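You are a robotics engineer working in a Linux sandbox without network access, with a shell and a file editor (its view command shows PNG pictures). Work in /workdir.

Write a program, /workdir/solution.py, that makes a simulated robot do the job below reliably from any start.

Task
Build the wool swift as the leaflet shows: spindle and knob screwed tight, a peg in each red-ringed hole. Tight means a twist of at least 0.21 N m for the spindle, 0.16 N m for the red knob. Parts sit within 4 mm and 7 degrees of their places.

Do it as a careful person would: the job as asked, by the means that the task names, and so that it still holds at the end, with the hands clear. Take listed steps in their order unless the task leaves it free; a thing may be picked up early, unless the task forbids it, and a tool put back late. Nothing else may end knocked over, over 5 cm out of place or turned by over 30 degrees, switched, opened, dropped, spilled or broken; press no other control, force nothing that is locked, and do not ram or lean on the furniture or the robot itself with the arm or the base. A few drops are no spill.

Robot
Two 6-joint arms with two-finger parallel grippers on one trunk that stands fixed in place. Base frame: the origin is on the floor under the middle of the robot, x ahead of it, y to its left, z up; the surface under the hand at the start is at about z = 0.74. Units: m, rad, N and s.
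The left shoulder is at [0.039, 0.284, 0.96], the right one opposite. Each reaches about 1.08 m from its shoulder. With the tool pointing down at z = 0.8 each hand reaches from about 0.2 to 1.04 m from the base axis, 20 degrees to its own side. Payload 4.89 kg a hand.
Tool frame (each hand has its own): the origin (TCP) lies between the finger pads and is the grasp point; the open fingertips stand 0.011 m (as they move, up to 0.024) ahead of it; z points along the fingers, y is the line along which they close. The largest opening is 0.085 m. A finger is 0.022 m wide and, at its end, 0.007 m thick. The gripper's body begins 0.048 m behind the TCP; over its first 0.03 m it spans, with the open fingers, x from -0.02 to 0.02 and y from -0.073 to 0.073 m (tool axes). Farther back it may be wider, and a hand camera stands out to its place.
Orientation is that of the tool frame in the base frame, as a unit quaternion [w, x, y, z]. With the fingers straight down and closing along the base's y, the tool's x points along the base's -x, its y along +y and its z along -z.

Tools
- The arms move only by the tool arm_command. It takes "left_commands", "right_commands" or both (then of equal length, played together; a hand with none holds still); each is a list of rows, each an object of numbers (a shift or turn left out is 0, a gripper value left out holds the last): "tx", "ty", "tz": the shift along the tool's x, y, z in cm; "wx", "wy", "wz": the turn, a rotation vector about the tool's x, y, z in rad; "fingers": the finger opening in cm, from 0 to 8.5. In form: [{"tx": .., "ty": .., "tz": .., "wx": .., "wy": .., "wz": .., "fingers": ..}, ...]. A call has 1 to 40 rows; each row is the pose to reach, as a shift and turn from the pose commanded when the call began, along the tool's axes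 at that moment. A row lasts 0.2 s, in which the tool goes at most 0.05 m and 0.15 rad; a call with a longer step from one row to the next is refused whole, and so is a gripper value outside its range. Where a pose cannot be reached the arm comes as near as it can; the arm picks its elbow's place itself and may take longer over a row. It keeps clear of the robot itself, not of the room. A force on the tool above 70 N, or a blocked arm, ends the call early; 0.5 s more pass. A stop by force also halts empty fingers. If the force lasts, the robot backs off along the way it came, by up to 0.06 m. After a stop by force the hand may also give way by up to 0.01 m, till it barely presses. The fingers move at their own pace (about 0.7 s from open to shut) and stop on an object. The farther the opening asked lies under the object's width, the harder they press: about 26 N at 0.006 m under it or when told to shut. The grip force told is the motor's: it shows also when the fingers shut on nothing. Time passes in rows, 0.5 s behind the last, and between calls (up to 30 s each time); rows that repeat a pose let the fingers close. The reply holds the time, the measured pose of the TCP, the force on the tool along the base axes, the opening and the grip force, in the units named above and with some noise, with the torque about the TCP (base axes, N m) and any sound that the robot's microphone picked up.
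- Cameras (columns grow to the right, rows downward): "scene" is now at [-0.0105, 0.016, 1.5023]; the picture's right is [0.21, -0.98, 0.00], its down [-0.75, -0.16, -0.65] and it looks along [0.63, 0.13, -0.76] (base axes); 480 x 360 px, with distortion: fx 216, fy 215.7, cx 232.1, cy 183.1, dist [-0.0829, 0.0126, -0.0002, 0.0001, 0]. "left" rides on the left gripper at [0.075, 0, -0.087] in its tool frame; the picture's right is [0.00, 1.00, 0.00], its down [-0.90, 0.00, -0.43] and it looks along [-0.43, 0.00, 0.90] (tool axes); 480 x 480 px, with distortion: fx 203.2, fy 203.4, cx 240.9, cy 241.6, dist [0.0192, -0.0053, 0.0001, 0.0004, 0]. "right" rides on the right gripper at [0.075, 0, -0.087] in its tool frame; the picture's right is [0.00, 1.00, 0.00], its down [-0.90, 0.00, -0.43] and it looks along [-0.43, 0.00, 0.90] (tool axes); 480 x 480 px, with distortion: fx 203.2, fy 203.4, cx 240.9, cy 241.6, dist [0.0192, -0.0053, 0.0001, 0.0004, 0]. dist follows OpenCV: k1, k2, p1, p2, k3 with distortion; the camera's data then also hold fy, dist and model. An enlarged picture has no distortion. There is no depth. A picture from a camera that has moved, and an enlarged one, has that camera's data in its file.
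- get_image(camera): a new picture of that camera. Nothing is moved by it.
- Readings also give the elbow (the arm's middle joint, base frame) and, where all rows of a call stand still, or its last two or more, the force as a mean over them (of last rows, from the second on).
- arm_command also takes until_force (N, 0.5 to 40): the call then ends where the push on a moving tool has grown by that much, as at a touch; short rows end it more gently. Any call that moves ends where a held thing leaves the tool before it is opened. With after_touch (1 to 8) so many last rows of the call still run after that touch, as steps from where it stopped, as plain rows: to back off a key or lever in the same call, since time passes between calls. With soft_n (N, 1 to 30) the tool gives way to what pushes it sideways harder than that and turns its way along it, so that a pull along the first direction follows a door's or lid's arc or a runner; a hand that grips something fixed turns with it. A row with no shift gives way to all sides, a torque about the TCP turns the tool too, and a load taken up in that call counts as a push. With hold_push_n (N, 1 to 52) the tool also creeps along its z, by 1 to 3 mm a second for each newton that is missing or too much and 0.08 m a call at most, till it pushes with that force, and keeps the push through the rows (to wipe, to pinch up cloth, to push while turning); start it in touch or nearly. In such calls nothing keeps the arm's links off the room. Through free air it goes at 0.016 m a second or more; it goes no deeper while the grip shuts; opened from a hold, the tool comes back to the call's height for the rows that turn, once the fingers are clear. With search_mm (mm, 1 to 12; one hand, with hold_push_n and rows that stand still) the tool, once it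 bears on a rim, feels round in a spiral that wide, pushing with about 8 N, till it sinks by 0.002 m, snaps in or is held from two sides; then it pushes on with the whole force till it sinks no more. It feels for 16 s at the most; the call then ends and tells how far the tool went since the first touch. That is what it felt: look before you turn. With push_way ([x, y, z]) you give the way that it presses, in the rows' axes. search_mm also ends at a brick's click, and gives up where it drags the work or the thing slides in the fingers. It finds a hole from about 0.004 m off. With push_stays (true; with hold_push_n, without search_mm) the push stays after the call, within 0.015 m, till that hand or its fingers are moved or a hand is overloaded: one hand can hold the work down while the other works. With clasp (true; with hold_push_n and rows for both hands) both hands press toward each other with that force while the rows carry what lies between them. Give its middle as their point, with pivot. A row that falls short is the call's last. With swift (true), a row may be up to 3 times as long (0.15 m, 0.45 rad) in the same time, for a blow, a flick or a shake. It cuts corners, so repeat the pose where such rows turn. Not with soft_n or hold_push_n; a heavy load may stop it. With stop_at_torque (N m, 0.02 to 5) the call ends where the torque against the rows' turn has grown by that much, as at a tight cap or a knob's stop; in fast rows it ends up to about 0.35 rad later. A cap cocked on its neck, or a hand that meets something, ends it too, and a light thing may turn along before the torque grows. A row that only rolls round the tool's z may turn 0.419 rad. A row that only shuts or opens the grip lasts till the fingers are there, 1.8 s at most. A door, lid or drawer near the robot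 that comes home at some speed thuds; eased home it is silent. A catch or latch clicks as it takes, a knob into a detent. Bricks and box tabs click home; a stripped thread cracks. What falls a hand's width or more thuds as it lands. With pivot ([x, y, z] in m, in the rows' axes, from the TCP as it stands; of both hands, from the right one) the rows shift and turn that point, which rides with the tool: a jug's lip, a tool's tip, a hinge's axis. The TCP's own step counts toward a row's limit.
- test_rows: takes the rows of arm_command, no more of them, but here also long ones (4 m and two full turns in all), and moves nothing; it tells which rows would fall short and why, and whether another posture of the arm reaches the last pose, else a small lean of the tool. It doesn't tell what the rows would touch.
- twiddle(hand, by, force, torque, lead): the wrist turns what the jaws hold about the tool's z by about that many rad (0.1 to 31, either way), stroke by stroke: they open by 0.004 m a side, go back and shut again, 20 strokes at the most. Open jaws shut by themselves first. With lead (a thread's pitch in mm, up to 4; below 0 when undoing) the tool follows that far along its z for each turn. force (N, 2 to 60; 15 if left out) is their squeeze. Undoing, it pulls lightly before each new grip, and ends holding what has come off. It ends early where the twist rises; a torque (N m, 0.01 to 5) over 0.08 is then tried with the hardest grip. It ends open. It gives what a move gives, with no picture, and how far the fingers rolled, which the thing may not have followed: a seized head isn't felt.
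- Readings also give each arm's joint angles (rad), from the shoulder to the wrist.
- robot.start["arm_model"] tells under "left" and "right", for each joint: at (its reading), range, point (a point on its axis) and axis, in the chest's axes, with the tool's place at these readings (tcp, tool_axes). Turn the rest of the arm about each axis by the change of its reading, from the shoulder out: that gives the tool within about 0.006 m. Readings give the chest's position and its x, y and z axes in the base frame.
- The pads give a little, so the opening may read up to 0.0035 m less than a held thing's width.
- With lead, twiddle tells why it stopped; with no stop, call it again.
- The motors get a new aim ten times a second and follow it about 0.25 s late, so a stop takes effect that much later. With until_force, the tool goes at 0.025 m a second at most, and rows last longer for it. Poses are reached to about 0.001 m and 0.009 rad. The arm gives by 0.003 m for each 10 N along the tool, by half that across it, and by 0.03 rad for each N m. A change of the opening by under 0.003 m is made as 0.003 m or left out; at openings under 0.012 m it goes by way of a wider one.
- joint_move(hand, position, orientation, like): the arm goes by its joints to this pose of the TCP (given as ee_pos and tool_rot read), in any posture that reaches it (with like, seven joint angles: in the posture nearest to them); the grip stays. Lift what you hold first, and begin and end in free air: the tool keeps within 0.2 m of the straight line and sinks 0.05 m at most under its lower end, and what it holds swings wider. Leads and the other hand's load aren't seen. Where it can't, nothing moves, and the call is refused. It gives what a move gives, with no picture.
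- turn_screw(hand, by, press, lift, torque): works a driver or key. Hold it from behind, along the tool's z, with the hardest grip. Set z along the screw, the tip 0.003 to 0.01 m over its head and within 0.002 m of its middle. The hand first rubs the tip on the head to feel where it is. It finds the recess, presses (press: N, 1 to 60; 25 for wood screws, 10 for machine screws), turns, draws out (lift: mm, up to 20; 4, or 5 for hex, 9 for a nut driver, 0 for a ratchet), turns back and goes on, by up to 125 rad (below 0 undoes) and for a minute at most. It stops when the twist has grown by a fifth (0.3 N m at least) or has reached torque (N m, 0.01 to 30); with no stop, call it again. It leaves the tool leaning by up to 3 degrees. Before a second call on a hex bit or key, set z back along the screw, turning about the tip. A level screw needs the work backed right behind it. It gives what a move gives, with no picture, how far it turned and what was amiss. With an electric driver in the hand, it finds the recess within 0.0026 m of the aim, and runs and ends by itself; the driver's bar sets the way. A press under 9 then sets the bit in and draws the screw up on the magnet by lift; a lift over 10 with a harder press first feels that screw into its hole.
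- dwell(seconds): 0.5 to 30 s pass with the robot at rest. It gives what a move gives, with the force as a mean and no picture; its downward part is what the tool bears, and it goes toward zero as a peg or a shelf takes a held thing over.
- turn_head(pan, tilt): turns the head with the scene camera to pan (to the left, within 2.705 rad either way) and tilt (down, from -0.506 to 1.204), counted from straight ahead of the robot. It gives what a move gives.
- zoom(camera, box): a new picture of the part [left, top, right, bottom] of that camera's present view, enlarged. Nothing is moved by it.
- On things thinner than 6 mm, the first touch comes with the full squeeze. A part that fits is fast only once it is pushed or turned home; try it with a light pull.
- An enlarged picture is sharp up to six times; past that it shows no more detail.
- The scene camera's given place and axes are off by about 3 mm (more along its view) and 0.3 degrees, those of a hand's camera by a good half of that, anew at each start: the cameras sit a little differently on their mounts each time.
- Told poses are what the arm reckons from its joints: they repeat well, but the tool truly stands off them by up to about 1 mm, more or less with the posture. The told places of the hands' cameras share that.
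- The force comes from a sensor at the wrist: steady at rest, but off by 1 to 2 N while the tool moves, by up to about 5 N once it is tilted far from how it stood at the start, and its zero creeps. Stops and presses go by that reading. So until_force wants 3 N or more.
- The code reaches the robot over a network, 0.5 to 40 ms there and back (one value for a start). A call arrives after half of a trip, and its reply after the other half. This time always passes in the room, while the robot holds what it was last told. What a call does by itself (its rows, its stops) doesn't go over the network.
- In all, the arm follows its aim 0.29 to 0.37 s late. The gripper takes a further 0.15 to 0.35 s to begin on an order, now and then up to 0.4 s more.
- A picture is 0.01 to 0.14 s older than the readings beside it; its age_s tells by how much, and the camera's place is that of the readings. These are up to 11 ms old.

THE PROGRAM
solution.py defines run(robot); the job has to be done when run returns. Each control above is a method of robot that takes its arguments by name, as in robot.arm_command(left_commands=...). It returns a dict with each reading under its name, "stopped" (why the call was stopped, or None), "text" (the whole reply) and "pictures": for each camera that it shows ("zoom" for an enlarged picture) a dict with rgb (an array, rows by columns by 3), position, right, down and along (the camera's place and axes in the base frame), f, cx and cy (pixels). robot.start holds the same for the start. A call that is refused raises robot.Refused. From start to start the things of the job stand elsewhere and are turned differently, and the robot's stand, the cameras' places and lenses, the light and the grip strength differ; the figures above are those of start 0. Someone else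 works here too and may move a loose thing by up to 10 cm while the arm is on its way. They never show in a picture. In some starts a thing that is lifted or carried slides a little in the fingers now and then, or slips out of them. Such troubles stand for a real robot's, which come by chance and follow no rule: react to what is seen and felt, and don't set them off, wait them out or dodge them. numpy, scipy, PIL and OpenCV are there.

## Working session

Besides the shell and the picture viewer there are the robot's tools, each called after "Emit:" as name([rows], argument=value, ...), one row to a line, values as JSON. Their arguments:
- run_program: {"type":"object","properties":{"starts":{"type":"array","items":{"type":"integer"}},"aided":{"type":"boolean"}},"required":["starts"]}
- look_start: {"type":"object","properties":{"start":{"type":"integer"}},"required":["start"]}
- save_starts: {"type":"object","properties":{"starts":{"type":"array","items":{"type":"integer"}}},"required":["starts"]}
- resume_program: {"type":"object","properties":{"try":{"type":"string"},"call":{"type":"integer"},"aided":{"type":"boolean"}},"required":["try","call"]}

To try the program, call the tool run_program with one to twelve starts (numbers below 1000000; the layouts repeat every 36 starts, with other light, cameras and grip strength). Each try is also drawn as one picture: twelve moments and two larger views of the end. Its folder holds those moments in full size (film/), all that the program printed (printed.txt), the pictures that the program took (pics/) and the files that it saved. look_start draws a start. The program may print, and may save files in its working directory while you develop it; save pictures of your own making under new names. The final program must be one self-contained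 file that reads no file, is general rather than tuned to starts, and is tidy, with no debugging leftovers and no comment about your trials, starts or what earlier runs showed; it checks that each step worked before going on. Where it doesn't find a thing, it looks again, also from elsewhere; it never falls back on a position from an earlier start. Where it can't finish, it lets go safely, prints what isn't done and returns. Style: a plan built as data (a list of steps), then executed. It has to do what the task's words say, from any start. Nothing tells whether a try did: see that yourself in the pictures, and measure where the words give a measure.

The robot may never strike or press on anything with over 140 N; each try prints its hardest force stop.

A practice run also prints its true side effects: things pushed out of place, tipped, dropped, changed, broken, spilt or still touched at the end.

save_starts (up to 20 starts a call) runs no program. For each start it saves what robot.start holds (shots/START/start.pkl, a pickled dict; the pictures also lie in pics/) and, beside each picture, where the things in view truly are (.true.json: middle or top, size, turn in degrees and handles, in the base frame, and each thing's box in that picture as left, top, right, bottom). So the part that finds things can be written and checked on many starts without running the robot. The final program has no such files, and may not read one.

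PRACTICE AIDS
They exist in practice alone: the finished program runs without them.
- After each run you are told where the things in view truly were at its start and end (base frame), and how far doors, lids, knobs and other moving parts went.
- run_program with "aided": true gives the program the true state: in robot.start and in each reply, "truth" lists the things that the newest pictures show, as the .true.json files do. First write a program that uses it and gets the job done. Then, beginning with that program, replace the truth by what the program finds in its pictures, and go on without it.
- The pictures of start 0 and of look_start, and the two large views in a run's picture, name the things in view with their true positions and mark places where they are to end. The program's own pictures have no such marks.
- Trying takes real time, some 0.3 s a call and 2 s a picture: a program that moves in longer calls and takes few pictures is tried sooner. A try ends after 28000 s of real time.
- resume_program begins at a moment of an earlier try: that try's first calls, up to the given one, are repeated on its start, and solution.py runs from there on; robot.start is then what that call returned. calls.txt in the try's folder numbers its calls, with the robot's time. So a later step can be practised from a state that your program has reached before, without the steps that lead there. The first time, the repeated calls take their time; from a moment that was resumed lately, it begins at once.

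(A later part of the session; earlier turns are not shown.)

```bash
cd /workdir && cat src/a_geometry.py src/b_models.py src/c_vision.py
```

```text
"""Builds the wool swift of the leaflet with two arms and their hand cameras.

Every part has a small model. A survey finds the parts roughly, and before each grasp and each
fit the model's edges are matched to a close picture. The leaflet's steps are listed in PLAN.
"""
import functools
import itertools
from dataclasses import dataclass, field

import cv2
import numpy as np
from scipy.spatial.transform import Rotation

MM = 0.001
DEG = np.pi / 180
TABLE = 0.74
X, Y, Z = np.eye(3)


class Trouble(Exception):
    """A step did not go as it should."""


# ---------------------------------------------------------------- poses and solids

def frame(place=(0, 0, 0), turn=(0, 0, 0)):
    """A 4 x 4 pose from a place and a rotation vector."""
    pose = np.eye(4)
    pose[:3, :3] = cv2.Rodrigues(np.array(turn, float))[0]
    pose[:3, 3] = place
    return pose


def spin(turn):
    return frame(turn=turn)


def inverse(pose):
    back = np.eye(4)
    back[:3, :3] = pose[:3, :3].T
    back[:3, 3] = -pose[:3, :3].T @ pose[:3, 3]
    return back


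def carry(pose, points):
    """Points of a frame, given in the frame that holds its pose."""
    return np.asarray(points) @ pose[:3, :3].T + pose[:3, 3]


def raised(pose, height):
    return frame(Z * height) @ pose


def turned_about(pose, centre, turn):
    return frame(centre, turn) @ frame(-np.asarray(centre)) @ pose


def turn_of(pose):
    return Rotation.from_matrix(pose[:3, :3]).as_rotvec()


def unit(vector):
    return vector / np.maximum(np.linalg.norm(vector, axis=-1, keepdims=True), 1e-12)


def swing(start, end):
    """The shortest turn from one direction to another."""
    axis = np.cross(start, end)
    return unit(axis) * np.arctan2(np.linalg.norm(axis), np.dot(start, end))


def angle_between(first, second):
    return float(np.arctan2(np.linalg.norm(np.cross(first, second)), np.dot(first, second)))


def wrapped(angle, period=2 * np.pi):
    return (angle + period / 2) % period - period / 2


def bearing(vector):
    return float(np.arctan2(vector[1], vector[0]))


def gap(first, second):
    """The distance between the origins of two poses."""
    return float(np.linalg.norm(first[:3, 3] - second[:3, 3]))


def spread(low, high, step):
    return np.linspace(low, high, max(2, int(np.ceil(abs(high - low) / step)) + 1))


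def crowding(distance, least, enough):
    """Zero with enough room, rising to one at the least that will do, and infinite below that."""
    return np.inf if distance < least else max(0.0, (enough - distance) / (enough - least))


def cheapest(options, judge, patience=np.inf):
    """The best of (cost, option) pairs. A slow judge turns an option into (further cost, result)."""
    best, choice = np.inf, None
    for cost, option in sorted(options, key=lambda pair: pair[0]):
        if cost >= best or patience <= 0:
            break
        further, result = judge(option)
        patience -= np.isfinite(further)
        if cost + further < best:
            best, choice = cost + further, result
    return best, choice


@dataclass
class Solid:
    """A box, or a cylinder along its own z, with these half sizes."""
    pose: np.ndarray
    half: np.ndarray
    is_round: bool = False

    def moved(self, pose):
        return Solid(pose @ self.pose, self.half, self.is_round)

    def local(self, points):
        return (points - self.pose[:3, 3]) @ self.pose[:3, :3]

    def distance(self, points):
        """The signed distance of each point from the surface."""
        local = np.abs(self.local(points))
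        if self.is_round:
            over = np.stack([np.hypot(local[..., 0], local[..., 1]), local[..., 2]], -1) - self.half[1:]
        else:
            over = local - self.half
        return np.linalg.norm(np.maximum(over, 0), axis=-1) + np.minimum(over.max(-1), 0)

    def hides(self, eye, points, margin):
        """Which points this solid, grown by a margin, hides from the eye."""
        start = self.local(eye)
        way = self.local(points) - start
        way[np.abs(way) < 1e-9] = 1e-9
        half = np.maximum(self.half + margin, 1e-5)
        ends = np.stack([(-half - start) / way, (half - start) / way])
        enter, leave = ends.min(0).max(-1), ends.max(0).min(-1)
        if self.is_round:
            square = (way[:, :2] ** 2).sum(-1)
            middle = -(way[:, :2] @ start[:2]) / square
            chord = np.sqrt(np.maximum(middle ** 2 - (start[:2] @ start[:2] - half[0] ** 2) / square, 0))
            enter, leave = np.maximum(enter, middle - chord), np.minimum(leave, middle + chord)
        return np.maximum(enter, 0) < np.minimum(leave, 1)

    def skin(self, step):
        """Points spread over the surface."""
        axes = [spread(-half, half, step) for half in self.half]
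        if self.is_round:
            angles = spread(0, 2 * np.pi, step / self.half[0])[1:]
            points = [(self.half[0] * np.cos(a), self.half[0] * np.sin(a), z) for a in angles for z in axes[2]]
            points += [(0, 0, -self.half[2]), (0, 0, self.half[2])]
        else:
            grid = np.stack(np.meshgrid(*axes), -1).reshape(-1, 3)
            points = grid[(np.abs(grid) > self.half - 1e-9).any(-1)]
        return carry(self.pose, points)


def block(xs, ys, zs):
    """A box from its spans in mm."""
    spans = np.array([xs, ys, zs]) * MM
    return Solid(frame(spans.mean(1)), np.abs(spans[:, 1] - spans[:, 0]) / 2)


def drum(radius, low, high):
    """A cylinder round the z axis from its measures in mm."""
    return Solid(frame(Z * (low + high) / 2 * MM), np.array([radius, radius, (high - low) / 2]) * MM, True)


def clearance(points, solids, enough=0.05):
    """The least distance from the points to the solids, counted up to what is enough."""
    low, high = points.min(0), points.max(0)
    middle, radius = (low + high) / 2, np.linalg.norm(high - low) / 2
    least = enough
    for solid in solids:
        if np.linalg.norm(solid.pose[:3, 3] - middle) - np.linalg.norm(solid.half) - radius < least:
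            least = min(least, float(solid.distance(points).min()))
    return least


# ---------------------------------------------------------------- the parts' and the hand's shapes

@dataclass
class Shape:
    """What a thing fills and shows. Edges are short strokes: (middle, half span) pairs."""
    solids: list
    strokes: list = field(default_factory=list)
    barrels: list = field(default_factory=list)

    def line(self, start, end, step=6):
        start, end = np.array(start, float), np.array(end, float)
        count = int(np.ceil(np.linalg.norm(end - start) / step))
        span = (end - start) / count
        self.strokes += [np.array([start + span * (i + 0.5), span / 2]) * MM for i in range(count)]

    def circle(self, radius, z, x=0, count=None, lobe=0.0):
        count = count or int(np.clip(radius * 3, 16, 48))
        angles = np.arange(2 * count + 1) * np.pi / count
        radii = radius * (1 + lobe * np.cos(8 * angles))
        rim = np.stack([x + radii * np.cos(angles), radii * np.sin(angles), np.full_like(angles, z)], -1) * MM
        self.strokes += [np.array([rim[i], (rim[i + 1] - rim[i - 1]) / 2]) for i in range(1, 2 * count, 2)]

    def edges(self, eye):
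        """All strokes, with the outlines of the round sections as seen from the eye."""
        outline = Shape([])
        for radius, low, high in self.barrels:
            opening = np.arccos(min(1.0, radius * MM / max(np.hypot(*eye[:2]), 1e-6)))
            for angle in bearing(eye) + np.array([opening, -opening]):
                x, y = radius * np.cos(angle), radius * np.sin(angle)
                outline.line((x, y, low), (x, y, high), step=2.5)
        return np.array(self.strokes + outline.strokes)

    def skin(self):
        return np.vstack([solid.skin(6 * MM) for solid in self.solids])


def bar_shape(length, width, height, notch_up, peg_holes=()):
    """A bar with a half-lap notch and a bore in its middle. The origin is the bar's middle."""
    x, y, z, notch = length / 2, width / 2, height / 2, width / 2 + 0.9
    shape = Shape([block((notch, x), (-y, y), (-z, z)), block((-x, -notch), (-y, y), (-z, z)),
                   block((-notch - 1, notch + 1), (-y, y), (-z, 0) if notch_up else (0, z))])
    open_z = z if notch_up else -z
    for side in (1, -1):
        shape.line((-x, side * y, -open_z), (x, side * y, -open_z))
        shape.line((-notch, side * y, 0), (notch, side * y, 0))
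        shape.line((side * notch, -y, open_z), (side * notch, y, open_z), step=5)
        for level in (z, -z):
            shape.line((side * x, -y, level), (side * x, y, level), step=3)
        for end in (1, -1):
            shape.line((end * notch, side * y, open_z), (end * x, side * y, open_z))
        for along in peg_holes:
            shape.circle(5.4, z, side * along, count=12)
            if along == RED_RING:
                shape.circle(13.0, z, side * along)
    shape.circle(4.25, 0 if notch_up else z, count=20)
    return shape


def notch_shape():
    """The two edges that show on top of a foot only if its notch is up."""
    shape = Shape([])
    for x in (-23.4, 23.4):
        shape.line((x, -19, 13), (x, 19, 13), step=9)
    return shape


def ring_shape(radius, height):
    shape = Shape([drum(radius, -height / 2, height / 2)], barrels=[(radius, -height / 2, height / 2)])
    shape.circle(radius, height / 2)
    shape.circle(radius, -height / 2)
    shape.circle(5.7, height / 2)
    return shape


def spindle_shape():
    """The origin is the middle of the thumb wheel; z runs along the long shaft."""
    shape = Shape([drum(3.7, -28, -6), drum(16, -6.3, 6.3), drum(4, 6, 77.3)],
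                  barrels=[(3.6, -26, -8), (16, -6, 6), (4, 8, 67), (3.6, 68, 76)])
    for radius, z in ((15.7, 6.6), (15.7, -6.6), (3.4, 77.6), (3.2, -27.6)):
        shape.circle(radius, z)
    return shape


def knob_shape():
    shape = Shape([drum(15.4, -12.5, 1), drum(14.4, 1, 8.5), drum(7, 8.5, 12.5)])
    for radius, z in ((16.4, -12.5), (16.4, 1), (15.3, 8.5)):
        shape.circle(radius, z, count=64, lobe=0.036)
    return shape


def peg_shape():
    """The origin is the middle of the shoulder that rests on the arm; the head is up."""
    shape = Shape([drum(5, -15, 0), drum(8.5, 0, 5), drum(7, 5, 73), drum(9.5, 73, 80), drum(5, 80, 85)],
                  barrels=[(5, -14, -1), (8.5, 0, 5), (7, 11, 66), (9.5, 73, 80)])
    for radius, z in ((8.5, 0), (9.5, 80), (5, -14.5)):
        shape.circle(radius, z)
    return shape


def board_shape():
    shape = Shape([block((-65, 65), (-160, 160), (-12, 12))])
    corners = [(65, 160), (-65, 160), (-65, -160), (65, -160)]
    for z in (12, -12):
        for start, end in zip(corners, corners[1:] + corners[:1]):
            shape.line((*start, z), (*end, z))
    return shape


def leaflet_shape():
    """A card that leans back along +x. The origin is the middle of its lower edge."""
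    slope = np.array([0.58, 0, 0.815])
    shape = Shape([Solid(frame(slope * 163 * MM + X * 3 * MM, swing(Z, slope)), np.array([2, 210, 163]) * MM)])
    shape.line((0, -210, 2), (0, 210, 2))
    for y in (-210, 210):
        shape.line((0, y, 2), slope * 80 + (0, y, 2), step=3)
    return shape


def tip_reach(opening):
    """How far the fingertips stand ahead of the TCP."""
    return float(np.interp(opening / MM, (20, 36, 45, 60, 70, 85), (24, 22.9, 21.7, 18.8, 16, 10.8))) * MM


def hand_solids(opening):
    """The gripper, its camera and the wrist in the tool frame."""
    half, tip = opening / MM / 2, tip_reach(opening) / MM
    solids = [block((-17, 17), (-17, 17), (-60, -48)), block((-17, 17), (-40, 40), (-100, -60)),
              block((-53, -30), (-16, 16), (-120, -80)), drum(40, -142, -95), drum(45, -290, -142)]
    for side in (1, -1):
        solids += [block((-11, 11), (side * half, side * (half + 7)), (tip - 7, tip)),
                   block((-11, 11), (side * half, side * (half + 13.5)), (tip - 38, tip - 6.5)),
                   block((-15, 15), (side * (half + 1), side * (half + 32)), (tip - 56, tip - 38))]
        links = [((half + 7, tip - 43), (12.7, -76), 19.5), ((half + 26, tip - 50), (63, -62 - half * 0.66), 17.5)]
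        for start, end, width in links:
            start, end = (np.array([0, side * y, z]) * MM for y, z in (start, end))
            solids.append(Solid(frame((start + end) / 2, swing(Z, unit(start - end))),
                                np.array([width * MM, 6 * MM, np.linalg.norm(end - start) / 2 + 5 * MM])))
    return solids


@functools.cache
def hand_skin(opening_mm):
    solids = hand_solids(opening_mm * MM) + [CAMERA_BODY]
    return np.vstack([solid.skin(12 * MM if solid.is_round else 6 * MM) for solid in solids])


CAMERA_BODY = block((66, 102), (-22, 22), (-116, -78))
RED_RING = 150
PEG_HOLES = (80, 115, RED_RING, 180)

# Colours as spans of log(red / green), log(blue / green) and brightness.
GREEN = ((-0.45, -0.08), (-0.35, -0.05), (0.1, 0.9))
BROWN = ((0.17, 0.70), (-0.70, -0.05), (0.1, 0.72))
CREAM = ((0.00, 0.14), (-0.32, -0.07), (0.6, 1.1))
PINE = ((0.04, 0.28), (-0.55, -0.12), (0.45, 1.1))
BRASS = ((0.03, 0.35), (-1.20, -0.25), (0.3, 1.1))
RED = ((0.55, 2.50), (-0.25, 0.20), (0.0, 0.7))
WHITE = ((-0.04, 0.05), (-0.06, 0.04), (0.7, 1.1))
STEEL = ((-0.22, 0.04), (-0.04, 0.20), (0.1, 1.1))


@dataclass
class Hold:
    """Where the pads may take a part, in mm: how high on its axis, its width there, how far the tips
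    may pass that point, how far along a bar, and whether they close along the axis."""
    height: float
    width: float
    depth: float
    aside: float = 0.0
    on_faces: bool = False
    cost: float = 0.0

    @property
    def opening(self):
        return (self.width + 14) * MM


@dataclass(eq=False)
class Kind:
    """A sort of thing: its shape, its colour at some spots, its ways to rest on a flat top and to be held."""
    shape: Shape
    colour: tuple
    spots: np.ndarray
    rests: list
    holds: list = field(default_factory=list)
    is_round: bool = False
    period: float = np.pi

    @property
    def radius(self):
        return float(np.linalg.norm(np.array(self.shape.strokes)[:, 0], axis=-1).max())

    def period_at(self, pose):
        """After what turn about the vertical the thing looks the same; zero if after any."""
        return self.period if is_upright(pose) else 2 * np.pi


def is_upright(pose):
    return abs(pose[2, 2]) > 0.9


def spots(xs, ys, zs):
    return np.array(list(itertools.product(xs, ys, zs)), float) * MM


def resting(height, lean=0.0):
    return frame(Z * height * MM, Y * lean * DEG)


def bar_kind(length, width, height, notch_up, colour, peg_holes=()):
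    along = [x for x in np.linspace(-length / 2 + 6, length / 2 - 6, 14) if abs(abs(x) - RED_RING) > 14 and abs(x) > 28]
    depth = height / 2 - 2
    holds = [Hold(0, width, depth, width / 2 + 15), Hold(0, width, depth, -width / 2 - 15, cost=0.7),
             Hold(0, width, depth, width / 2 + 35, cost=1.5)]
    return Kind(bar_shape(length, width, height, notch_up, peg_holes), colour,
                spots(along, (-width / 3.2, width / 3.2), [height / 2]), [resting(height / 2)], holds)


def ring_kind(radius, height, colour):
    middle = (radius + 6) / 2 / np.sqrt(2)
    return Kind(ring_shape(radius, height), colour, spots((-middle, middle), (-middle, middle), [height / 2]),
                [resting(height / 2), resting(radius, 90)], [Hold(0, 2 * radius, 8)], True, 0.0)


FOOT_BELOW = bar_kind(260, 45, 26, True, GREEN)
FOOT_ABOVE = bar_kind(260, 45, 26, False, GREEN)
ARM_BELOW = bar_kind(400, 36, 18, True, BROWN, PEG_HOLES)
ARM_ABOVE = bar_kind(400, 36, 18, False, CREAM, PEG_HOLES)
SPACER = ring_kind(19, 22, BROWN)
BEARING = ring_kind(21, 9, WHITE)
COLLAR = ring_kind(13, 9, BRASS)
KNOB = Kind(knob_shape(), RED, spots((-7, 7), (-7, 7), [11]), [resting(12.5), resting(16, 90)],
            [Hold(-4, 34, 6)], True, np.pi / 4)
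WHEEL = Hold(0, 32, 12)
SHAFT = Hold(27, 8, 6)
SPINDLE = Kind(spindle_shape(), STEEL, spots([0], [0], (-15, 0, 20, 40, 60)), [resting(16.8, 99.8)],
               [SHAFT, WHEEL, Hold(0, 14, -5.5, on_faces=True, cost=0.8)], True, 0.0)
PEG = Kind(peg_shape(), CREAM, spots([0], [0], (5, 20, 35, 50, 65, 77)), [resting(8.5, 89.2)],
           [Hold(76, 19, 15), Hold(40, 14, 6)], True, 0.0)
BOARD = Kind(board_shape(), PINE, spots((-55, 0, 55), range(-150, 151, 50), [12]), [resting(12)])
LEAFLET = Kind(leaflet_shape(), WHITE, spots([5], range(-200, 201, 25), [7]), [resting(0)], period=2 * np.pi)


# ---------------------------------------------------------------- pictures and edge matching

class Picture:
    """One picture with its camera's corrected pose and the solids of the hand that took it."""

    def __init__(self, data, correction, hand):
        self.told = frame(data["position"])
        self.told[:3, :3] = np.stack([data["right"], data["down"], data["along"]], -1)
        self.pose = self.told @ correction
        self.focal = float(data["f"])
        self.centre = np.array([data["cx"], data["cy"]], float)
        self.rgb = cv2.GaussianBlur(np.asarray(data["rgb"], np.float32) / 255, (0, 0), 0.8)
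        self.hand = hand

    @property
    def eye(self):
        return self.pose[:3, 3]

    def pixels(self, points):
        local = carry(inverse(self.pose), points)
        return self.focal * local[..., :2] / np.maximum(local[..., 2:], 1e-3) + self.centre

    def colours(self, pixels):
        maps = pixels.reshape(len(pixels), -1, 2).astype(np.float32)
        found = cv2.remap(self.rgb, maps, None, cv2.INTER_LINEAR, borderMode=cv2.BORDER_REPLICATE)
        return found.reshape(*pixels.shape[:-1], 3)

    def shows(self, points, own=(), others=()):
        """Which points lie in the picture, hidden neither by their own thing nor by anything else."""
        pixels = self.pixels(points)
        shown = ((pixels > 3) & (pixels < np.array(self.rgb.shape[1::-1]) - 4)).all(-1)
        for solids, margin in ((own, -0.25 * MM), (others, 0.8 * MM), (self.hand, 1.5 * MM)):
            for solid in solids:
                shown[shown] &= ~solid.hides(self.eye, points[shown], margin)
        return shown


class EdgeProfiles:
    """How strongly a picture changes across each visible stroke of a model, near where it is expected."""

    def __init__(self, picture, bodies, others, reach):
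        own = [solid.moved(pose) for shape, pose in bodies for solid in shape.solids]
        points, spans = [], []
        for shape, pose in bodies:
            strokes = shape.edges(carry(inverse(pose), picture.eye))
            points.append(carry(pose, strokes[:, 0]))
            spans.append(strokes[:, 1] @ pose[:3, :3].T)
        points, spans = np.vstack(points), np.vstack(spans)
        shown = picture.shows(points, own, others)
        self.picture, self.points = picture, points[shown]
        self.pixels = picture.pixels(self.points)
        along = picture.pixels(self.points + spans[shown]) - self.pixels
        self.normals = unit(along)[:, ::-1] * (1, -1)
        self.scale = picture.focal / np.linalg.norm(self.points - picture.eye, axis=-1)
        self.half = int(min(reach * self.scale.max(initial=0), 150)) + 4
        self.strength = np.zeros((len(self.points), 2 * self.half + 1), np.float32)
        if len(self.points):
            across = np.arange(-self.half - 1, self.half + 2)[None, :, None, None] * self.normals[:, None, None]
            taps = np.linspace(-0.8, 0.8, 5)[None, None, :, None] * along[:, None, None]
            colour = picture.colours(self.pixels[:, None, None] + across + taps).mean(2)
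            self.strength = np.linalg.norm(colour[:, 2:] - colour[:, :-2], axis=-1) / 2

    def shifts(self, twists, centre):
        """Pixels by which each stroke moves along its normal, for each small motion about a centre."""
        moves = twists[:, None, :3] + np.cross(twists[:, None, 3:], self.points - centre)
        moved = self.picture.pixels(self.points + moves * 0.01)
        return ((moved - self.pixels) * self.normals).sum(-1).T / 0.01

    def votes(self, shifts, slack):
        """For each column of shifts, the summed edge evidence within some slack of the shifted strokes."""
        evidence = self.strength / (self.strength + 0.03)
        width = 2 * int(round(slack * np.median(self.scale))) + 1
        evidence = cv2.blur(cv2.dilate(evidence, np.ones((1, width), np.uint8)), (width, 1))
        columns = np.clip(np.rint(shifts).astype(int) + self.half, 0, 2 * self.half)
        return np.take_along_axis(evidence, columns, 1).sum(0)

    def nearest(self, slack):
        """The offset in pixels of the best edge near each stroke, and the trust in it."""
        strength = self.strength
        offsets = np.arange(1 - self.half, self.half)
        left, middle, right = strength[:, :-2], strength[:, 1:-1], strength[:, 2:]
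        width = np.maximum(slack * self.scale, 1.2)[:, None]
        merit = (middle >= left) * (middle > right) * middle / (middle + 0.02) * np.exp(-0.5 * (offsets / width) ** 2)
        rows, best = np.arange(len(merit)), merit.argmax(1)
        left, middle, right = left[rows, best], middle[rows, best], right[rows, best]
        fraction = np.clip((right - left) / np.maximum(2 * (2 * middle - left - right), 1e-6), -0.5, 0.5)
        return offsets[best] + fraction, merit[rows, best]


def twists_of(axes, shift=(0, 0, 0), turn=(0, 0, 0)):
    """Motions along and about the axes of a pose, by these mm and degrees; those of size zero are left out."""
    rows = [np.r_[axis * size * MM, 0, 0, 0] for axis, size in zip(axes[:3, :3].T, shift) if size]
    rows += [np.r_[0, 0, 0, axis * size * DEG] for axis, size in zip(axes[:3, :3].T, turn) if size]
    return np.array(rows).reshape(-1, 6)


def motion(twist, centre):
    return frame(centre + twist[:3], twist[3:]) @ frame(-centre)


@dataclass
class Match:
    """The motion that brings a model onto the picture's edges, and the share of strokes that found one,
    taken for the motion that they pin down worst."""
    motion: np.ndarray
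    support: float
    strokes: int


def match(pictures, bodies, others, centre, wide, fine):
    """Fits rigidly joined bodies: a search over the wide motions, then least squares over all motions."""
    size = max(np.linalg.norm(carry(pose, np.array(shape.strokes)[:, 0]) - centre, axis=-1).max()
               for shape, pose in bodies)
    travels = np.linalg.norm(wide[:, :3], axis=-1) + size * np.linalg.norm(wide[:, 3:], axis=-1)

    def profiles(moved, reach):
        placed = [(shape, moved @ pose) for shape, pose in bodies]
        found = [EdgeProfiles(picture, placed, others, reach) for picture in pictures]
        return [each for each in found if len(each.points)]

    moved = np.eye(4)
    for share in (1.0, 0.22):
        slack = max(share * travels.max() / 20, 0.15 * MM)
        steps = [spread(-share, share, 2 * slack / travel) for travel in travels]
        grid = np.stack(np.meshgrid(*steps), -1).reshape(-1, len(wide))
        views = profiles(moved, share * travels.sum())
        if not views:
            return Match(np.eye(4), 0.0, 0)
        votes = sum(view.votes(view.shifts(wide, carry(moved, centre)) @ grid.T, slack) for view in views)
        best = grid[np.argmax(votes * (1 - 0.01 * (grid ** 2).sum(-1)))]
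        moved = motion(best @ wide, carry(moved, centre)) @ moved

    twists = np.vstack([wide, fine])
    total = np.zeros(len(twists))
    for slack in (0.9, 0.6, 0.4, 0.3, 0.3):
        views = profiles(moved, 3 * slack * MM)
        if not views:
            return Match(np.eye(4), 0.0, 0)
        shifts = np.vstack([view.shifts(twists, carry(moved, centre)) for view in views])
        offsets, trust = np.hstack([view.nearest(slack * MM) for view in views])
        weighted = shifts.T * trust / 1.5 ** 2
        step = np.linalg.solve(weighted @ shifts + np.eye(len(twists)), weighted @ offsets - total)
        total += step
        moved = motion(step @ twists, carry(moved, centre)) @ moved
    telling = np.c_[np.ones(len(trust)), shifts[:, :len(wide)] ** 2]
    return Match(moved, float(((trust > 0.25) @ telling / (telling.sum(0) + 1e-9)).min()), len(trust))


def mount_correction(pictures, shape, pose, others):
    """How the camera truly sits, from pictures of one resting part taken with the hand turned differently."""
    mount_sizes, part_twists = ((2.5, 2.5, 2.5), (0.25, 0.25, 0.25)), twists_of(np.eye(4), (9, 9, 0.3), (0, 0, 3))
    lying = twists_of(np.eye(4), (7, 7, 0), (0, 0, 2))
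    centre = pose[:3, 3]
    rows, offsets, trusts, correction = [], [], [], inverse(pictures[0].told) @ pictures[0].pose
    for picture in pictures:
        found = match([picture], [(shape, pose)], others, centre, lying, twists_of(np.eye(4), (0, 0, 3), (0.3, 0.3, 0)))
        if found.support < 0.5:
            continue
        view = EdgeProfiles(picture, [(shape, found.motion @ pose)], others, MM)
        offset, trust = view.nearest(0.3 * MM)
        expected = picture.pixels(carry(inverse(found.motion), view.points))
        offsets.append(offset + ((view.pixels - expected) * view.normals).sum(-1))
        trusts.append(trust)
        rows.append(np.hstack([-view.shifts(twists_of(picture.pose, *mount_sizes), picture.eye),
                               view.shifts(part_twists, centre)]))
    if len(rows) < 3:
        raise Trouble("too few good pictures to check the camera's mount")
    shifts, offsets = np.vstack(rows), np.hstack(offsets)
    weighted = shifts.T * np.hstack(trusts) / 3.0 ** 2
    step = np.linalg.solve(weighted @ shifts + np.eye(shifts.shape[1]), weighted @ offsets)
    if np.average((shifts @ step - offsets) ** 2, weights=np.hstack(trusts)) > 2.5 ** 2:
        raise Trouble("the pictures for checking the camera's mount disagree")
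    return correction @ motion(step[:6] @ twists_of(np.eye(4), *mount_sizes), np.zeros(3))
```

```bash
cd /workdir && cat src/d_search.py src/e_arm.py
```

```text
# ---------------------------------------------------------------- finding things anywhere on the table

def likeness(rgb, colour):
    """How well colours agree with a colour's spans, from 0 to 1."""
    red, green, blue = np.moveaxis(rgb + 0.02, -1, 0)
    miss = 0.0
    for value, (low, high), soft in zip((np.log(red / green), np.log(blue / green), green), colour, (0.05, 0.04, 0.12)):
        miss = miss + ((value - np.clip(value, low, high)) / soft) ** 2
    return np.exp(-miss)


def colour_share(pictures, kind, pose, others=()):
    """How well the visible spots of a thing show its colour."""
    points = carry(pose, kind.spots)
    found = [likeness(picture.colours(picture.pixels(points)[None])[0], kind.colour)[picture.shows(points, (), others)]
             for picture in pictures]
    found = np.hstack(found)
    return float(found.mean()) if len(found) else 0.5


class TopView:
    """Pictures merged into a view from above of one level: its colours and its edges in eight directions."""
    CELL = 3 * MM
    LOW, HIGH = np.array([0.15, -0.66]), np.array([1.2, 1.08])

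    def __init__(self, pictures, height):
        cells = np.rint((self.HIGH - self.LOW) / self.CELL).astype(int)
        xs, ys = (low + (np.arange(2 * count) - 0.5) * self.CELL / 2 for low, count in zip(self.LOW, cells))
        fine = np.stack([*np.meshgrid(xs, ys, indexing="ij"), np.full((len(xs), len(ys)), height)], -1)
        self.steepness = np.zeros(cells, np.float32)
        self.rgb = np.zeros((*cells, 3), np.float32)
        self.edges = np.zeros((8, *cells), np.float32)
        for picture in pictures:
            self.add(picture, fine, tuple(cells[::-1]))

    def add(self, picture, fine, size):
        sparse = fine[2::4, 2::4]
        shown = picture.shows(sparse.reshape(-1, 3)).reshape(sparse.shape[:2]).astype(np.uint8)
        steepness = cv2.erode(shown, np.ones((3, 3), np.uint8)) * unit(picture.eye - sparse)[..., 2]
        steepness = cv2.resize(steepness.astype(np.float32), size, interpolation=cv2.INTER_NEAREST)
        better = steepness > self.steepness
        rgb = picture.colours(picture.pixels(fine))
        down, across = (cv2.Sobel(rgb, cv2.CV_32F, *order) / 8 for order in ((0, 1), (1, 0)))
        xx, yy, xy = (down ** 2).sum(-1), (across ** 2).sum(-1), (down * across).sum(-1)
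        size_of_change = np.sqrt(np.hypot(xx - yy, 2 * xy))
        direction = np.arctan2(2 * xy, xx - yy) / 2
        for index in range(8):
            agreement = np.maximum(np.cos(2 * (direction - index * np.pi / 8)), 0) ** 2
            evidence = cv2.dilate(agreement * size_of_change / (size_of_change + 0.04), np.ones((3, 3), np.uint8))
            self.edges[index][better] = cv2.resize(evidence, size, interpolation=cv2.INTER_AREA)[better]
        self.rgb[better] = cv2.resize(rgb, size, interpolation=cv2.INTER_AREA)[better]
        self.steepness = np.maximum(self.steepness, steepness)

    def candidates(self, kind, rest):
        """The most likely poses of a thing that rests so, best first."""
        eye = carry(inverse(rest), Z * 9.0)
        strokes = kind.shape.edges(eye)
        for solid in kind.shape.solids:
            strokes = strokes[~solid.hides(eye, strokes[:, 0], -0.3 * MM)]
        heights = carry(rest, strokes[:, 0])[:, 2]
        strokes = strokes[np.abs(heights - level_of(kind, rest)) < 11 * MM]
        strokes = strokes[np.linspace(0, len(strokes) - 1, min(len(strokes), 70)).astype(int)]
        rim = int(kind.radius / self.CELL) + 3
        layers = np.pad(np.vstack([self.edges, likeness(self.rgb, kind.colour)[None].astype(np.float32)]),
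                        ((0, 0), (rim, rim), (rim, rim)))
        rows, columns = self.steepness.shape

        def mean_under(points, layer_numbers):
            total = np.zeros((rows, columns), np.float32)
            for (row, column), layer in zip(np.rint(points[:, :2] / self.CELL).astype(int) + rim, layer_numbers):
                total += layers[layer, row:row + rows, column:column + columns]
            return total / len(points)

        best, best_yaw = np.zeros((2, rows, columns), np.float32)
        for yaw in spread(0, kind.period_at(rest), 5 * MM / kind.radius)[:-1]:
            pose = spin(Z * yaw) @ rest
            spans = strokes[:, 1] @ pose[:3, :3].T
            directions = np.rint(np.arctan2(spans[:, 1], spans[:, 0]) / (np.pi / 8) + 4).astype(int) % 8
            score = (mean_under(carry(pose, strokes[:, 0]), directions)
                     * (0.15 + mean_under(carry(pose, kind.spots), itertools.repeat(8))))
            best_yaw[score > best] = yaw
            best = np.maximum(best, score)
        for _ in range(40):
            row, column = np.unravel_index(best.argmax(), best.shape)
            yield frame((*(self.LOW + self.CELL * np.array([row, column])), 0), Z * best_yaw[row, column]) @ rest
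            cv2.circle(best, (int(column), int(row)), max(4, int(0.3 * kind.radius / self.CELL)), 0.0, -1)

    def front_edge(self):
        """Where the table ends toward the robot: the nearest strong step from floor colours to the bluer top."""
        red, green, blue = np.moveaxis(self.rgb + 0.02, -1, 0)
        ys = self.LOW[1] + self.CELL * np.arange(red.shape[1])
        seen = (self.steepness > 0) & (ys > -0.3) & (ys < 0.7)
        rows = np.flatnonzero((seen.sum(1) > 100) & (self.LOW[0] + self.CELL * np.arange(len(red)) < 0.6))
        blueness = np.array([np.median(np.log(blue / red)[row, seen[row]]) for row in rows])
        rises = np.array([np.median(blueness[i:i + 5]) - np.median(blueness[max(i - 5, 0):i]) for i in range(3, len(rows) - 5)])
        strong = np.flatnonzero(rises > 0.07)
        first = strong[0] + 3 + np.argmax(np.diff(blueness)[strong[0] + 2:strong[0] + 8]) if len(strong) else 3
        return float(self.LOW[0] + self.CELL * rows[first])


def level_of(kind, rest):
    """The height at which a resting thing shows its outline best."""
    return float(carry(rest, kind.spots)[:, 2].mean())


def flat_twists(kind, pose, reach):
    """The motions left to a thing that rests on a top: along it and, unless it is an upright ring, about its normal."""
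    turn = min(reach * MM / kind.radius, kind.period_at(pose) / 2, 23 * DEG)
    along = pose[:3, 0] if is_upright(pose) else pose[:3, 2]
    return twists_of(spin(Z * bearing(along)), (reach, reach, 0), (0, 0, turn / DEG))


def looks_right(pictures, kind, pose, others=()):
    """How well the pictures show a thing's colour at this pose, from 0 to 1; the feet are told apart by the notch."""
    share = colour_share(pictures, kind, pose, others)
    if kind is FOOT_BELOW or kind is FOOT_ABOVE:
        views = [EdgeProfiles(picture, [(notch_shape(), pose)], others, 2 * MM) for picture in pictures]
        edges = np.hstack([view.strength.max(1) for view in views])
        if len(edges) > 3 and (np.median(edges) > 0.028) != (kind is FOOT_BELOW):
            return 0.0
    return share


def refit(pictures, kind, pose, reach, others=()):
    """The merit and the pose of a resting thing, fitted within so many mm of a guess."""
    near = [picture for picture in pictures if picture.shows(carry(pose, kind.spots)).any()]
    if not near:
        return 0.0, pose
    found = match(near, [(kind.shape, pose)], others, pose[:3, 3], flat_twists(kind, pose, reach), HEIGHT_PLAY)
    fitted = found.motion @ pose
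    return found.support * looks_right(near, kind, fitted, others), raised(fitted, pose[2, 3] - fitted[2, 3])


def sightings(pictures, kind, rest, allowed, count=4):
    """Rough poses of a thing that rests so, as (merit, pose) pairs."""
    guesses = filter(allowed, TopView(pictures, level_of(kind, rest)).candidates(kind, rest))
    return [refit(pictures, kind, pose, 6) for pose in itertools.islice(guesses, count)]


HEIGHT_PLAY = twists_of(np.eye(4), (0, 0, 0.5))


# ---------------------------------------------------------------- one arm

DOWN = spin(Y * np.pi)
ROW_KEYS = ("tx", "ty", "tz", "wx", "wy", "wz")


def pointing(place, yaw=0.0, lean=(0, 0, 0)):
    """A tool pose: fingers down, turned by yaw about the vertical, then leant by a rotation vector."""
    return frame(place, lean) @ spin(Z * yaw) @ DOWN


@dataclass
class Posture:
    """The arm's joints from the wrist to the elbow, its heading, its wrist's roll and the reach to spare."""
    joints: np.ndarray
    heading: float
    roll: float
    spare: float


class Arm:
    """Moves one hand, and takes pictures with its camera."""

    def __init__(self, link, side):
        self.link, self.side = link, side
        model = link.state["arm_model"][side]
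        points = np.array(model["point"]) + link.state["chest position"]
        across = np.array(model["axis"][1])
        self.base = points[0]
        self.offset = (points[5] - self.base) @ across
        self.upper, self.fore = (np.linalg.norm(np.cross(points[b] - points[a], across)) for a, b in ((1, 3), (3, 4)))
        self.wrist = np.linalg.norm(points[6, :2] - points[5, :2])
        self.length = points[5, 2] - self.pose[2, 3]
        self.roll_limit = model["range"][6][1] - 0.08
        self.outward = np.sign(self.base[1])
        first = link.state["pictures"][side]
        self.lens = np.array([first["f"], first["cx"], first["cy"], *first["rgb"].shape[1::-1]], float)
        self.mount = inverse(self.pose) @ Picture(first, np.eye(4), []).told
        self.correction = np.eye(4)
        self.held = self.grasp = None
        self.width = self.open_to = self.rest_moment = 0.0
        self.aim, self.aim_checks = self.pose, 1

    def reading(self, name):
        return self.link.state[f"{self.side}_{name}"]

    @property
    def pose(self):
        w, x, y, z = self.reading("tool_rot")
        return frame(self.reading("ee_pos"), Rotation.from_quat([x, y, z, w]).as_rotvec())

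    @property
    def opening(self):
        return float(self.reading("grip_width"))

    def posture(self, pose):
        """The elbow-up posture that reaches a tool pose, or None."""
        fingers = pose[:3, 2]
        last = pose[:3, 3] - self.length * fingers
        span = np.linalg.norm((last - self.base)[:2])
        if span < 0.3:
            return None
        heading = bearing(last - self.base) - np.arcsin(self.offset / span)
        ahead = np.array([np.cos(heading), np.sin(heading), 0])
        across = np.cross(Z, ahead)
        link = unit(np.cross(fingers, across))
        middle = last - self.wrist * link
        first = middle - self.offset * across
        reach = np.linalg.norm(first - self.base)
        spare = self.upper + self.fore - reach
        roll = float(np.arctan2(np.cross(pose[:3, 0], -link) @ fingers, -link @ pose[:3, 0]))
        if spare < 2 * MM or reach < 0.2 or abs(roll) > self.roll_limit or abs(fingers @ across) > 0.9:
            return None
        lift = np.arccos((self.upper ** 2 + reach ** 2 - self.fore ** 2) / (2 * self.upper * reach))
        elbow = self.base + self.upper * carry(spin(-across * lift), (first - self.base) / reach)
        return Posture(np.array([last, middle, first, elbow]), heading, roll, spare)

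    def strain(self, pose):
        """How awkward a tool pose is; infinite if it, or the place just above it, is out of reach."""
        lean = angle_between(pose[:3, 2], -Z)
        posture = lean < 58 * DEG and self.posture(raised(pose, 0.05)) and self.posture(pose)
        if not posture:
            return np.inf
        return lean / (30 * DEG) + crowding(posture.spare, 2 * MM, 0.06) + 0.1 * abs(posture.roll) - posture.spare + 0.7

    def within_reach(self, pose):
        """The pose, drawn toward the arm's base as far as is needed to reach it."""
        inward = unit((self.base - pose[:3, 3]) * (1, 1, 0))
        return next((drawn for step in range(15) if self.posture(drawn := frame(inward * step * 0.01) @ pose)), pose)

    def overhead(self, place):
        """The tool pose that points down at a place, or as near as it reaches, with the wrist not rolled."""
        pose = self.within_reach(pointing(place, bearing(place - self.base)))
        posture = self.posture(pose)
        if posture is None:
            raise Trouble(f"the {self.side} arm does not reach far enough")
        return pose @ spin(Z * posture.roll)

    def between(self, start, end, shares):
        """Poses on the straight way, with the wrist rolling the way round that its joint allows."""
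        def parts(pose):
            lean = swing(-Z, pose[:3, 2])
            yaw = bearing(-(spin(-lean) @ pose)[:3, 0])
            posture = self.posture(pose)
            near = posture.heading + posture.roll if posture else bearing(pose[:3, 3] - self.base)
            return np.r_[pose[:3, 3], lean, near + wrapped(yaw - near)]
        first, second = parts(start), parts(end)
        if callable(shares):
            change = second - first
            shares = shares(np.linalg.norm(change[:3]), np.linalg.norm(change[3:6]) + abs(change[6]))
        mixes = [first + share * (second - first) for share in shares]
        return [pointing(mix[:3], mix[6], mix[3:6]) for mix in mixes]

    def leg(self, start, end, step):
        def shares(distance, angle):
            count = int(np.ceil(max(distance / step, angle / 0.13, 1)))
            return np.arange(1, count + 1) / count
        return self.between(start, end, shares)

    def play(self, poses, fingers=None, **options):
        """Sends poses as rows, in as many calls as they need. Tells why the arm was stopped, if it was."""
        while poses:
            rows = []
            for pose in poses[:40]:
                change = inverse(self.aim) @ pose
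                turn = turn_of(change)
                if np.linalg.norm(turn) > 2.9:
                    break
                rows.append(dict(zip(ROW_KEYS, np.r_[change[:3, 3] * 100, turn].tolist())))
                if fingers is not None:
                    rows[-1]["fingers"] = 100 * min(fingers, 85 * MM)
            stopped = self.link.call("arm_command", **{f"{self.side}_commands": rows}, **options)["stopped"]
            if stopped:
                self.lose_aim()
                return stopped
            self.aim, poses = poses[len(rows) - 1], poses[len(rows):]
        return None

    def lose_aim(self):
        self.aim, self.aim_checks = self.pose, 1

    def check_aim(self):
        """Rows count from the commanded pose, which is not told. In free air the measured one scatters round it."""
        error = inverse(self.aim) @ self.pose
        if np.linalg.norm(error[:3, 3]) > 1.5 * MM or np.linalg.norm(turn_of(error)) > 0.015:
            return self.lose_aim()
        self.aim_checks = min(self.aim_checks + 1, 5)
        self.aim = self.aim @ frame(error[:3, 3] / self.aim_checks, turn_of(error) / self.aim_checks)

    def move(self, *waypoints, fingers=None, step=0.04):
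        """Goes through the waypoints in free air. Short last rows make the arm end where it was sent."""
        end = waypoints[-1]
        before = waypoints[-2] if len(waypoints) > 1 else self.aim
        back = before[:3, 3] - end[:3, 3]
        back = unit(back) if np.linalg.norm(back) > 6 * MM else Z
        poses = []
        for start, goal in itertools.pairwise([self.aim, *waypoints[:-1], frame(back * 6 * MM) @ end]):
            poses += self.leg(start, goal, step)
        stopped = self.play(poses + [frame(back * 3 * MM) @ end, end, end], fingers)
        if stopped:
            raise Trouble(f"the {self.side} arm was stopped on its way: {stopped}")
        self.check_aim()
        if gap(self.pose, end) > 0.02:
            raise Trouble(f"the {self.side} arm fell short of its goal")

    def settle(self, goal):
        """Goes to a goal nearby as exactly as the arm can."""
        for _ in range(3):
            self.move(goal)
            error = inverse(goal) @ self.pose
            if np.linalg.norm(error[:2, 3]) < 0.4 * MM and np.linalg.norm(turn_of(error)) < 0.005:
                break

    def feel(self, *waypoints, force=4.0, step=2.5 * MM):
        """Goes slowly through the waypoints until something is touched. Tells whether it was."""
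        poses = []
        for start, goal in itertools.pairwise([self.aim, *waypoints]):
            poses += self.leg(start, goal, step)
        return bool(self.play(poses, until_force=force))

    def wiggle(self, centre, radius):
        """Presses lightly and rubs along a star, so that a part that has caught on a rim slips in."""
        star = [frame(spin(Z * 135 * DEG * tip)[:3, 0] * radius) @ centre for tip in range(9)] + [centre]
        self.play([raised(pose, -1.2 * MM) for pose in star for _ in range(2)])

    def shut_on(self, width, name):
        self.width, self.open_to = width, self.opening
        self.play([self.aim], fingers=0)
        if abs(self.opening - width) > 3.5 * MM:
            raise Trouble(f"the fingers did not shut on the {name} as they should")

    def release(self):
        if self.opening < self.open_to - 2 * MM:
            self.play([self.aim], fingers=self.open_to)
        self.held, self.open_to = None, 0.0

    @property
    def is_loaded(self):
        return self.opening > max(self.width - 8 * MM, 3 * MM)

    def check_load(self):
        if not self.is_loaded:
            raise Trouble(f"the {self.held.name} slipped out of the fingers")
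        self.held.pose = self.load

    def moment(self, centre):
        """The torque that the hand feels about the vertical through a point."""
        return float((self.reading("torque") + np.cross(self.pose[:3, 3] - centre, self.reading("contact_force")))[2])

    def solids(self):
        return [solid.moved(self.pose) for solid in hand_solids(self.opening)]

    @property
    def load(self):
        """The pose of the held part."""
        return self.pose @ self.grasp

    def zoom(self, box):
        data = self.link.call("zoom", camera=self.side, box=[float(edge) for edge in box])["pictures"]["zoom"]
        return Picture(data, self.correction, self.solids())

    def picture_of(self, points):
        """An enlarged picture of the square part of the view that holds these points."""
        local = carry(inverse(self.pose @ self.mount), points)
        size = self.lens[3:]
        pixels = np.clip(self.lens[0] * local[:, :2] / np.maximum(local[:, 2:], 0.02) + self.lens[1:3], 0, size)
        low, high = pixels.min(0), pixels.max(0)
        half = np.clip((high - low).max() / 2, size.min() / 12, size.min() / 2 - 8)
        middle = np.clip((low + high) / 2, half, size - half)
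        return self.zoom([*(middle - half), *(middle + half)])


class Link:
    """The robot's controls, with the newest readings."""

    def __init__(self, robot):
        self.robot = robot
        self.state = dict(robot.start)

    def call(self, control, **arguments):
        try:
            reply = getattr(self.robot, control)(**arguments)
        except self.robot.Refused as refusal:
            raise Trouble(f"{control} was refused: {refusal}") from refusal
        self.state.update(reply)
        return reply
```

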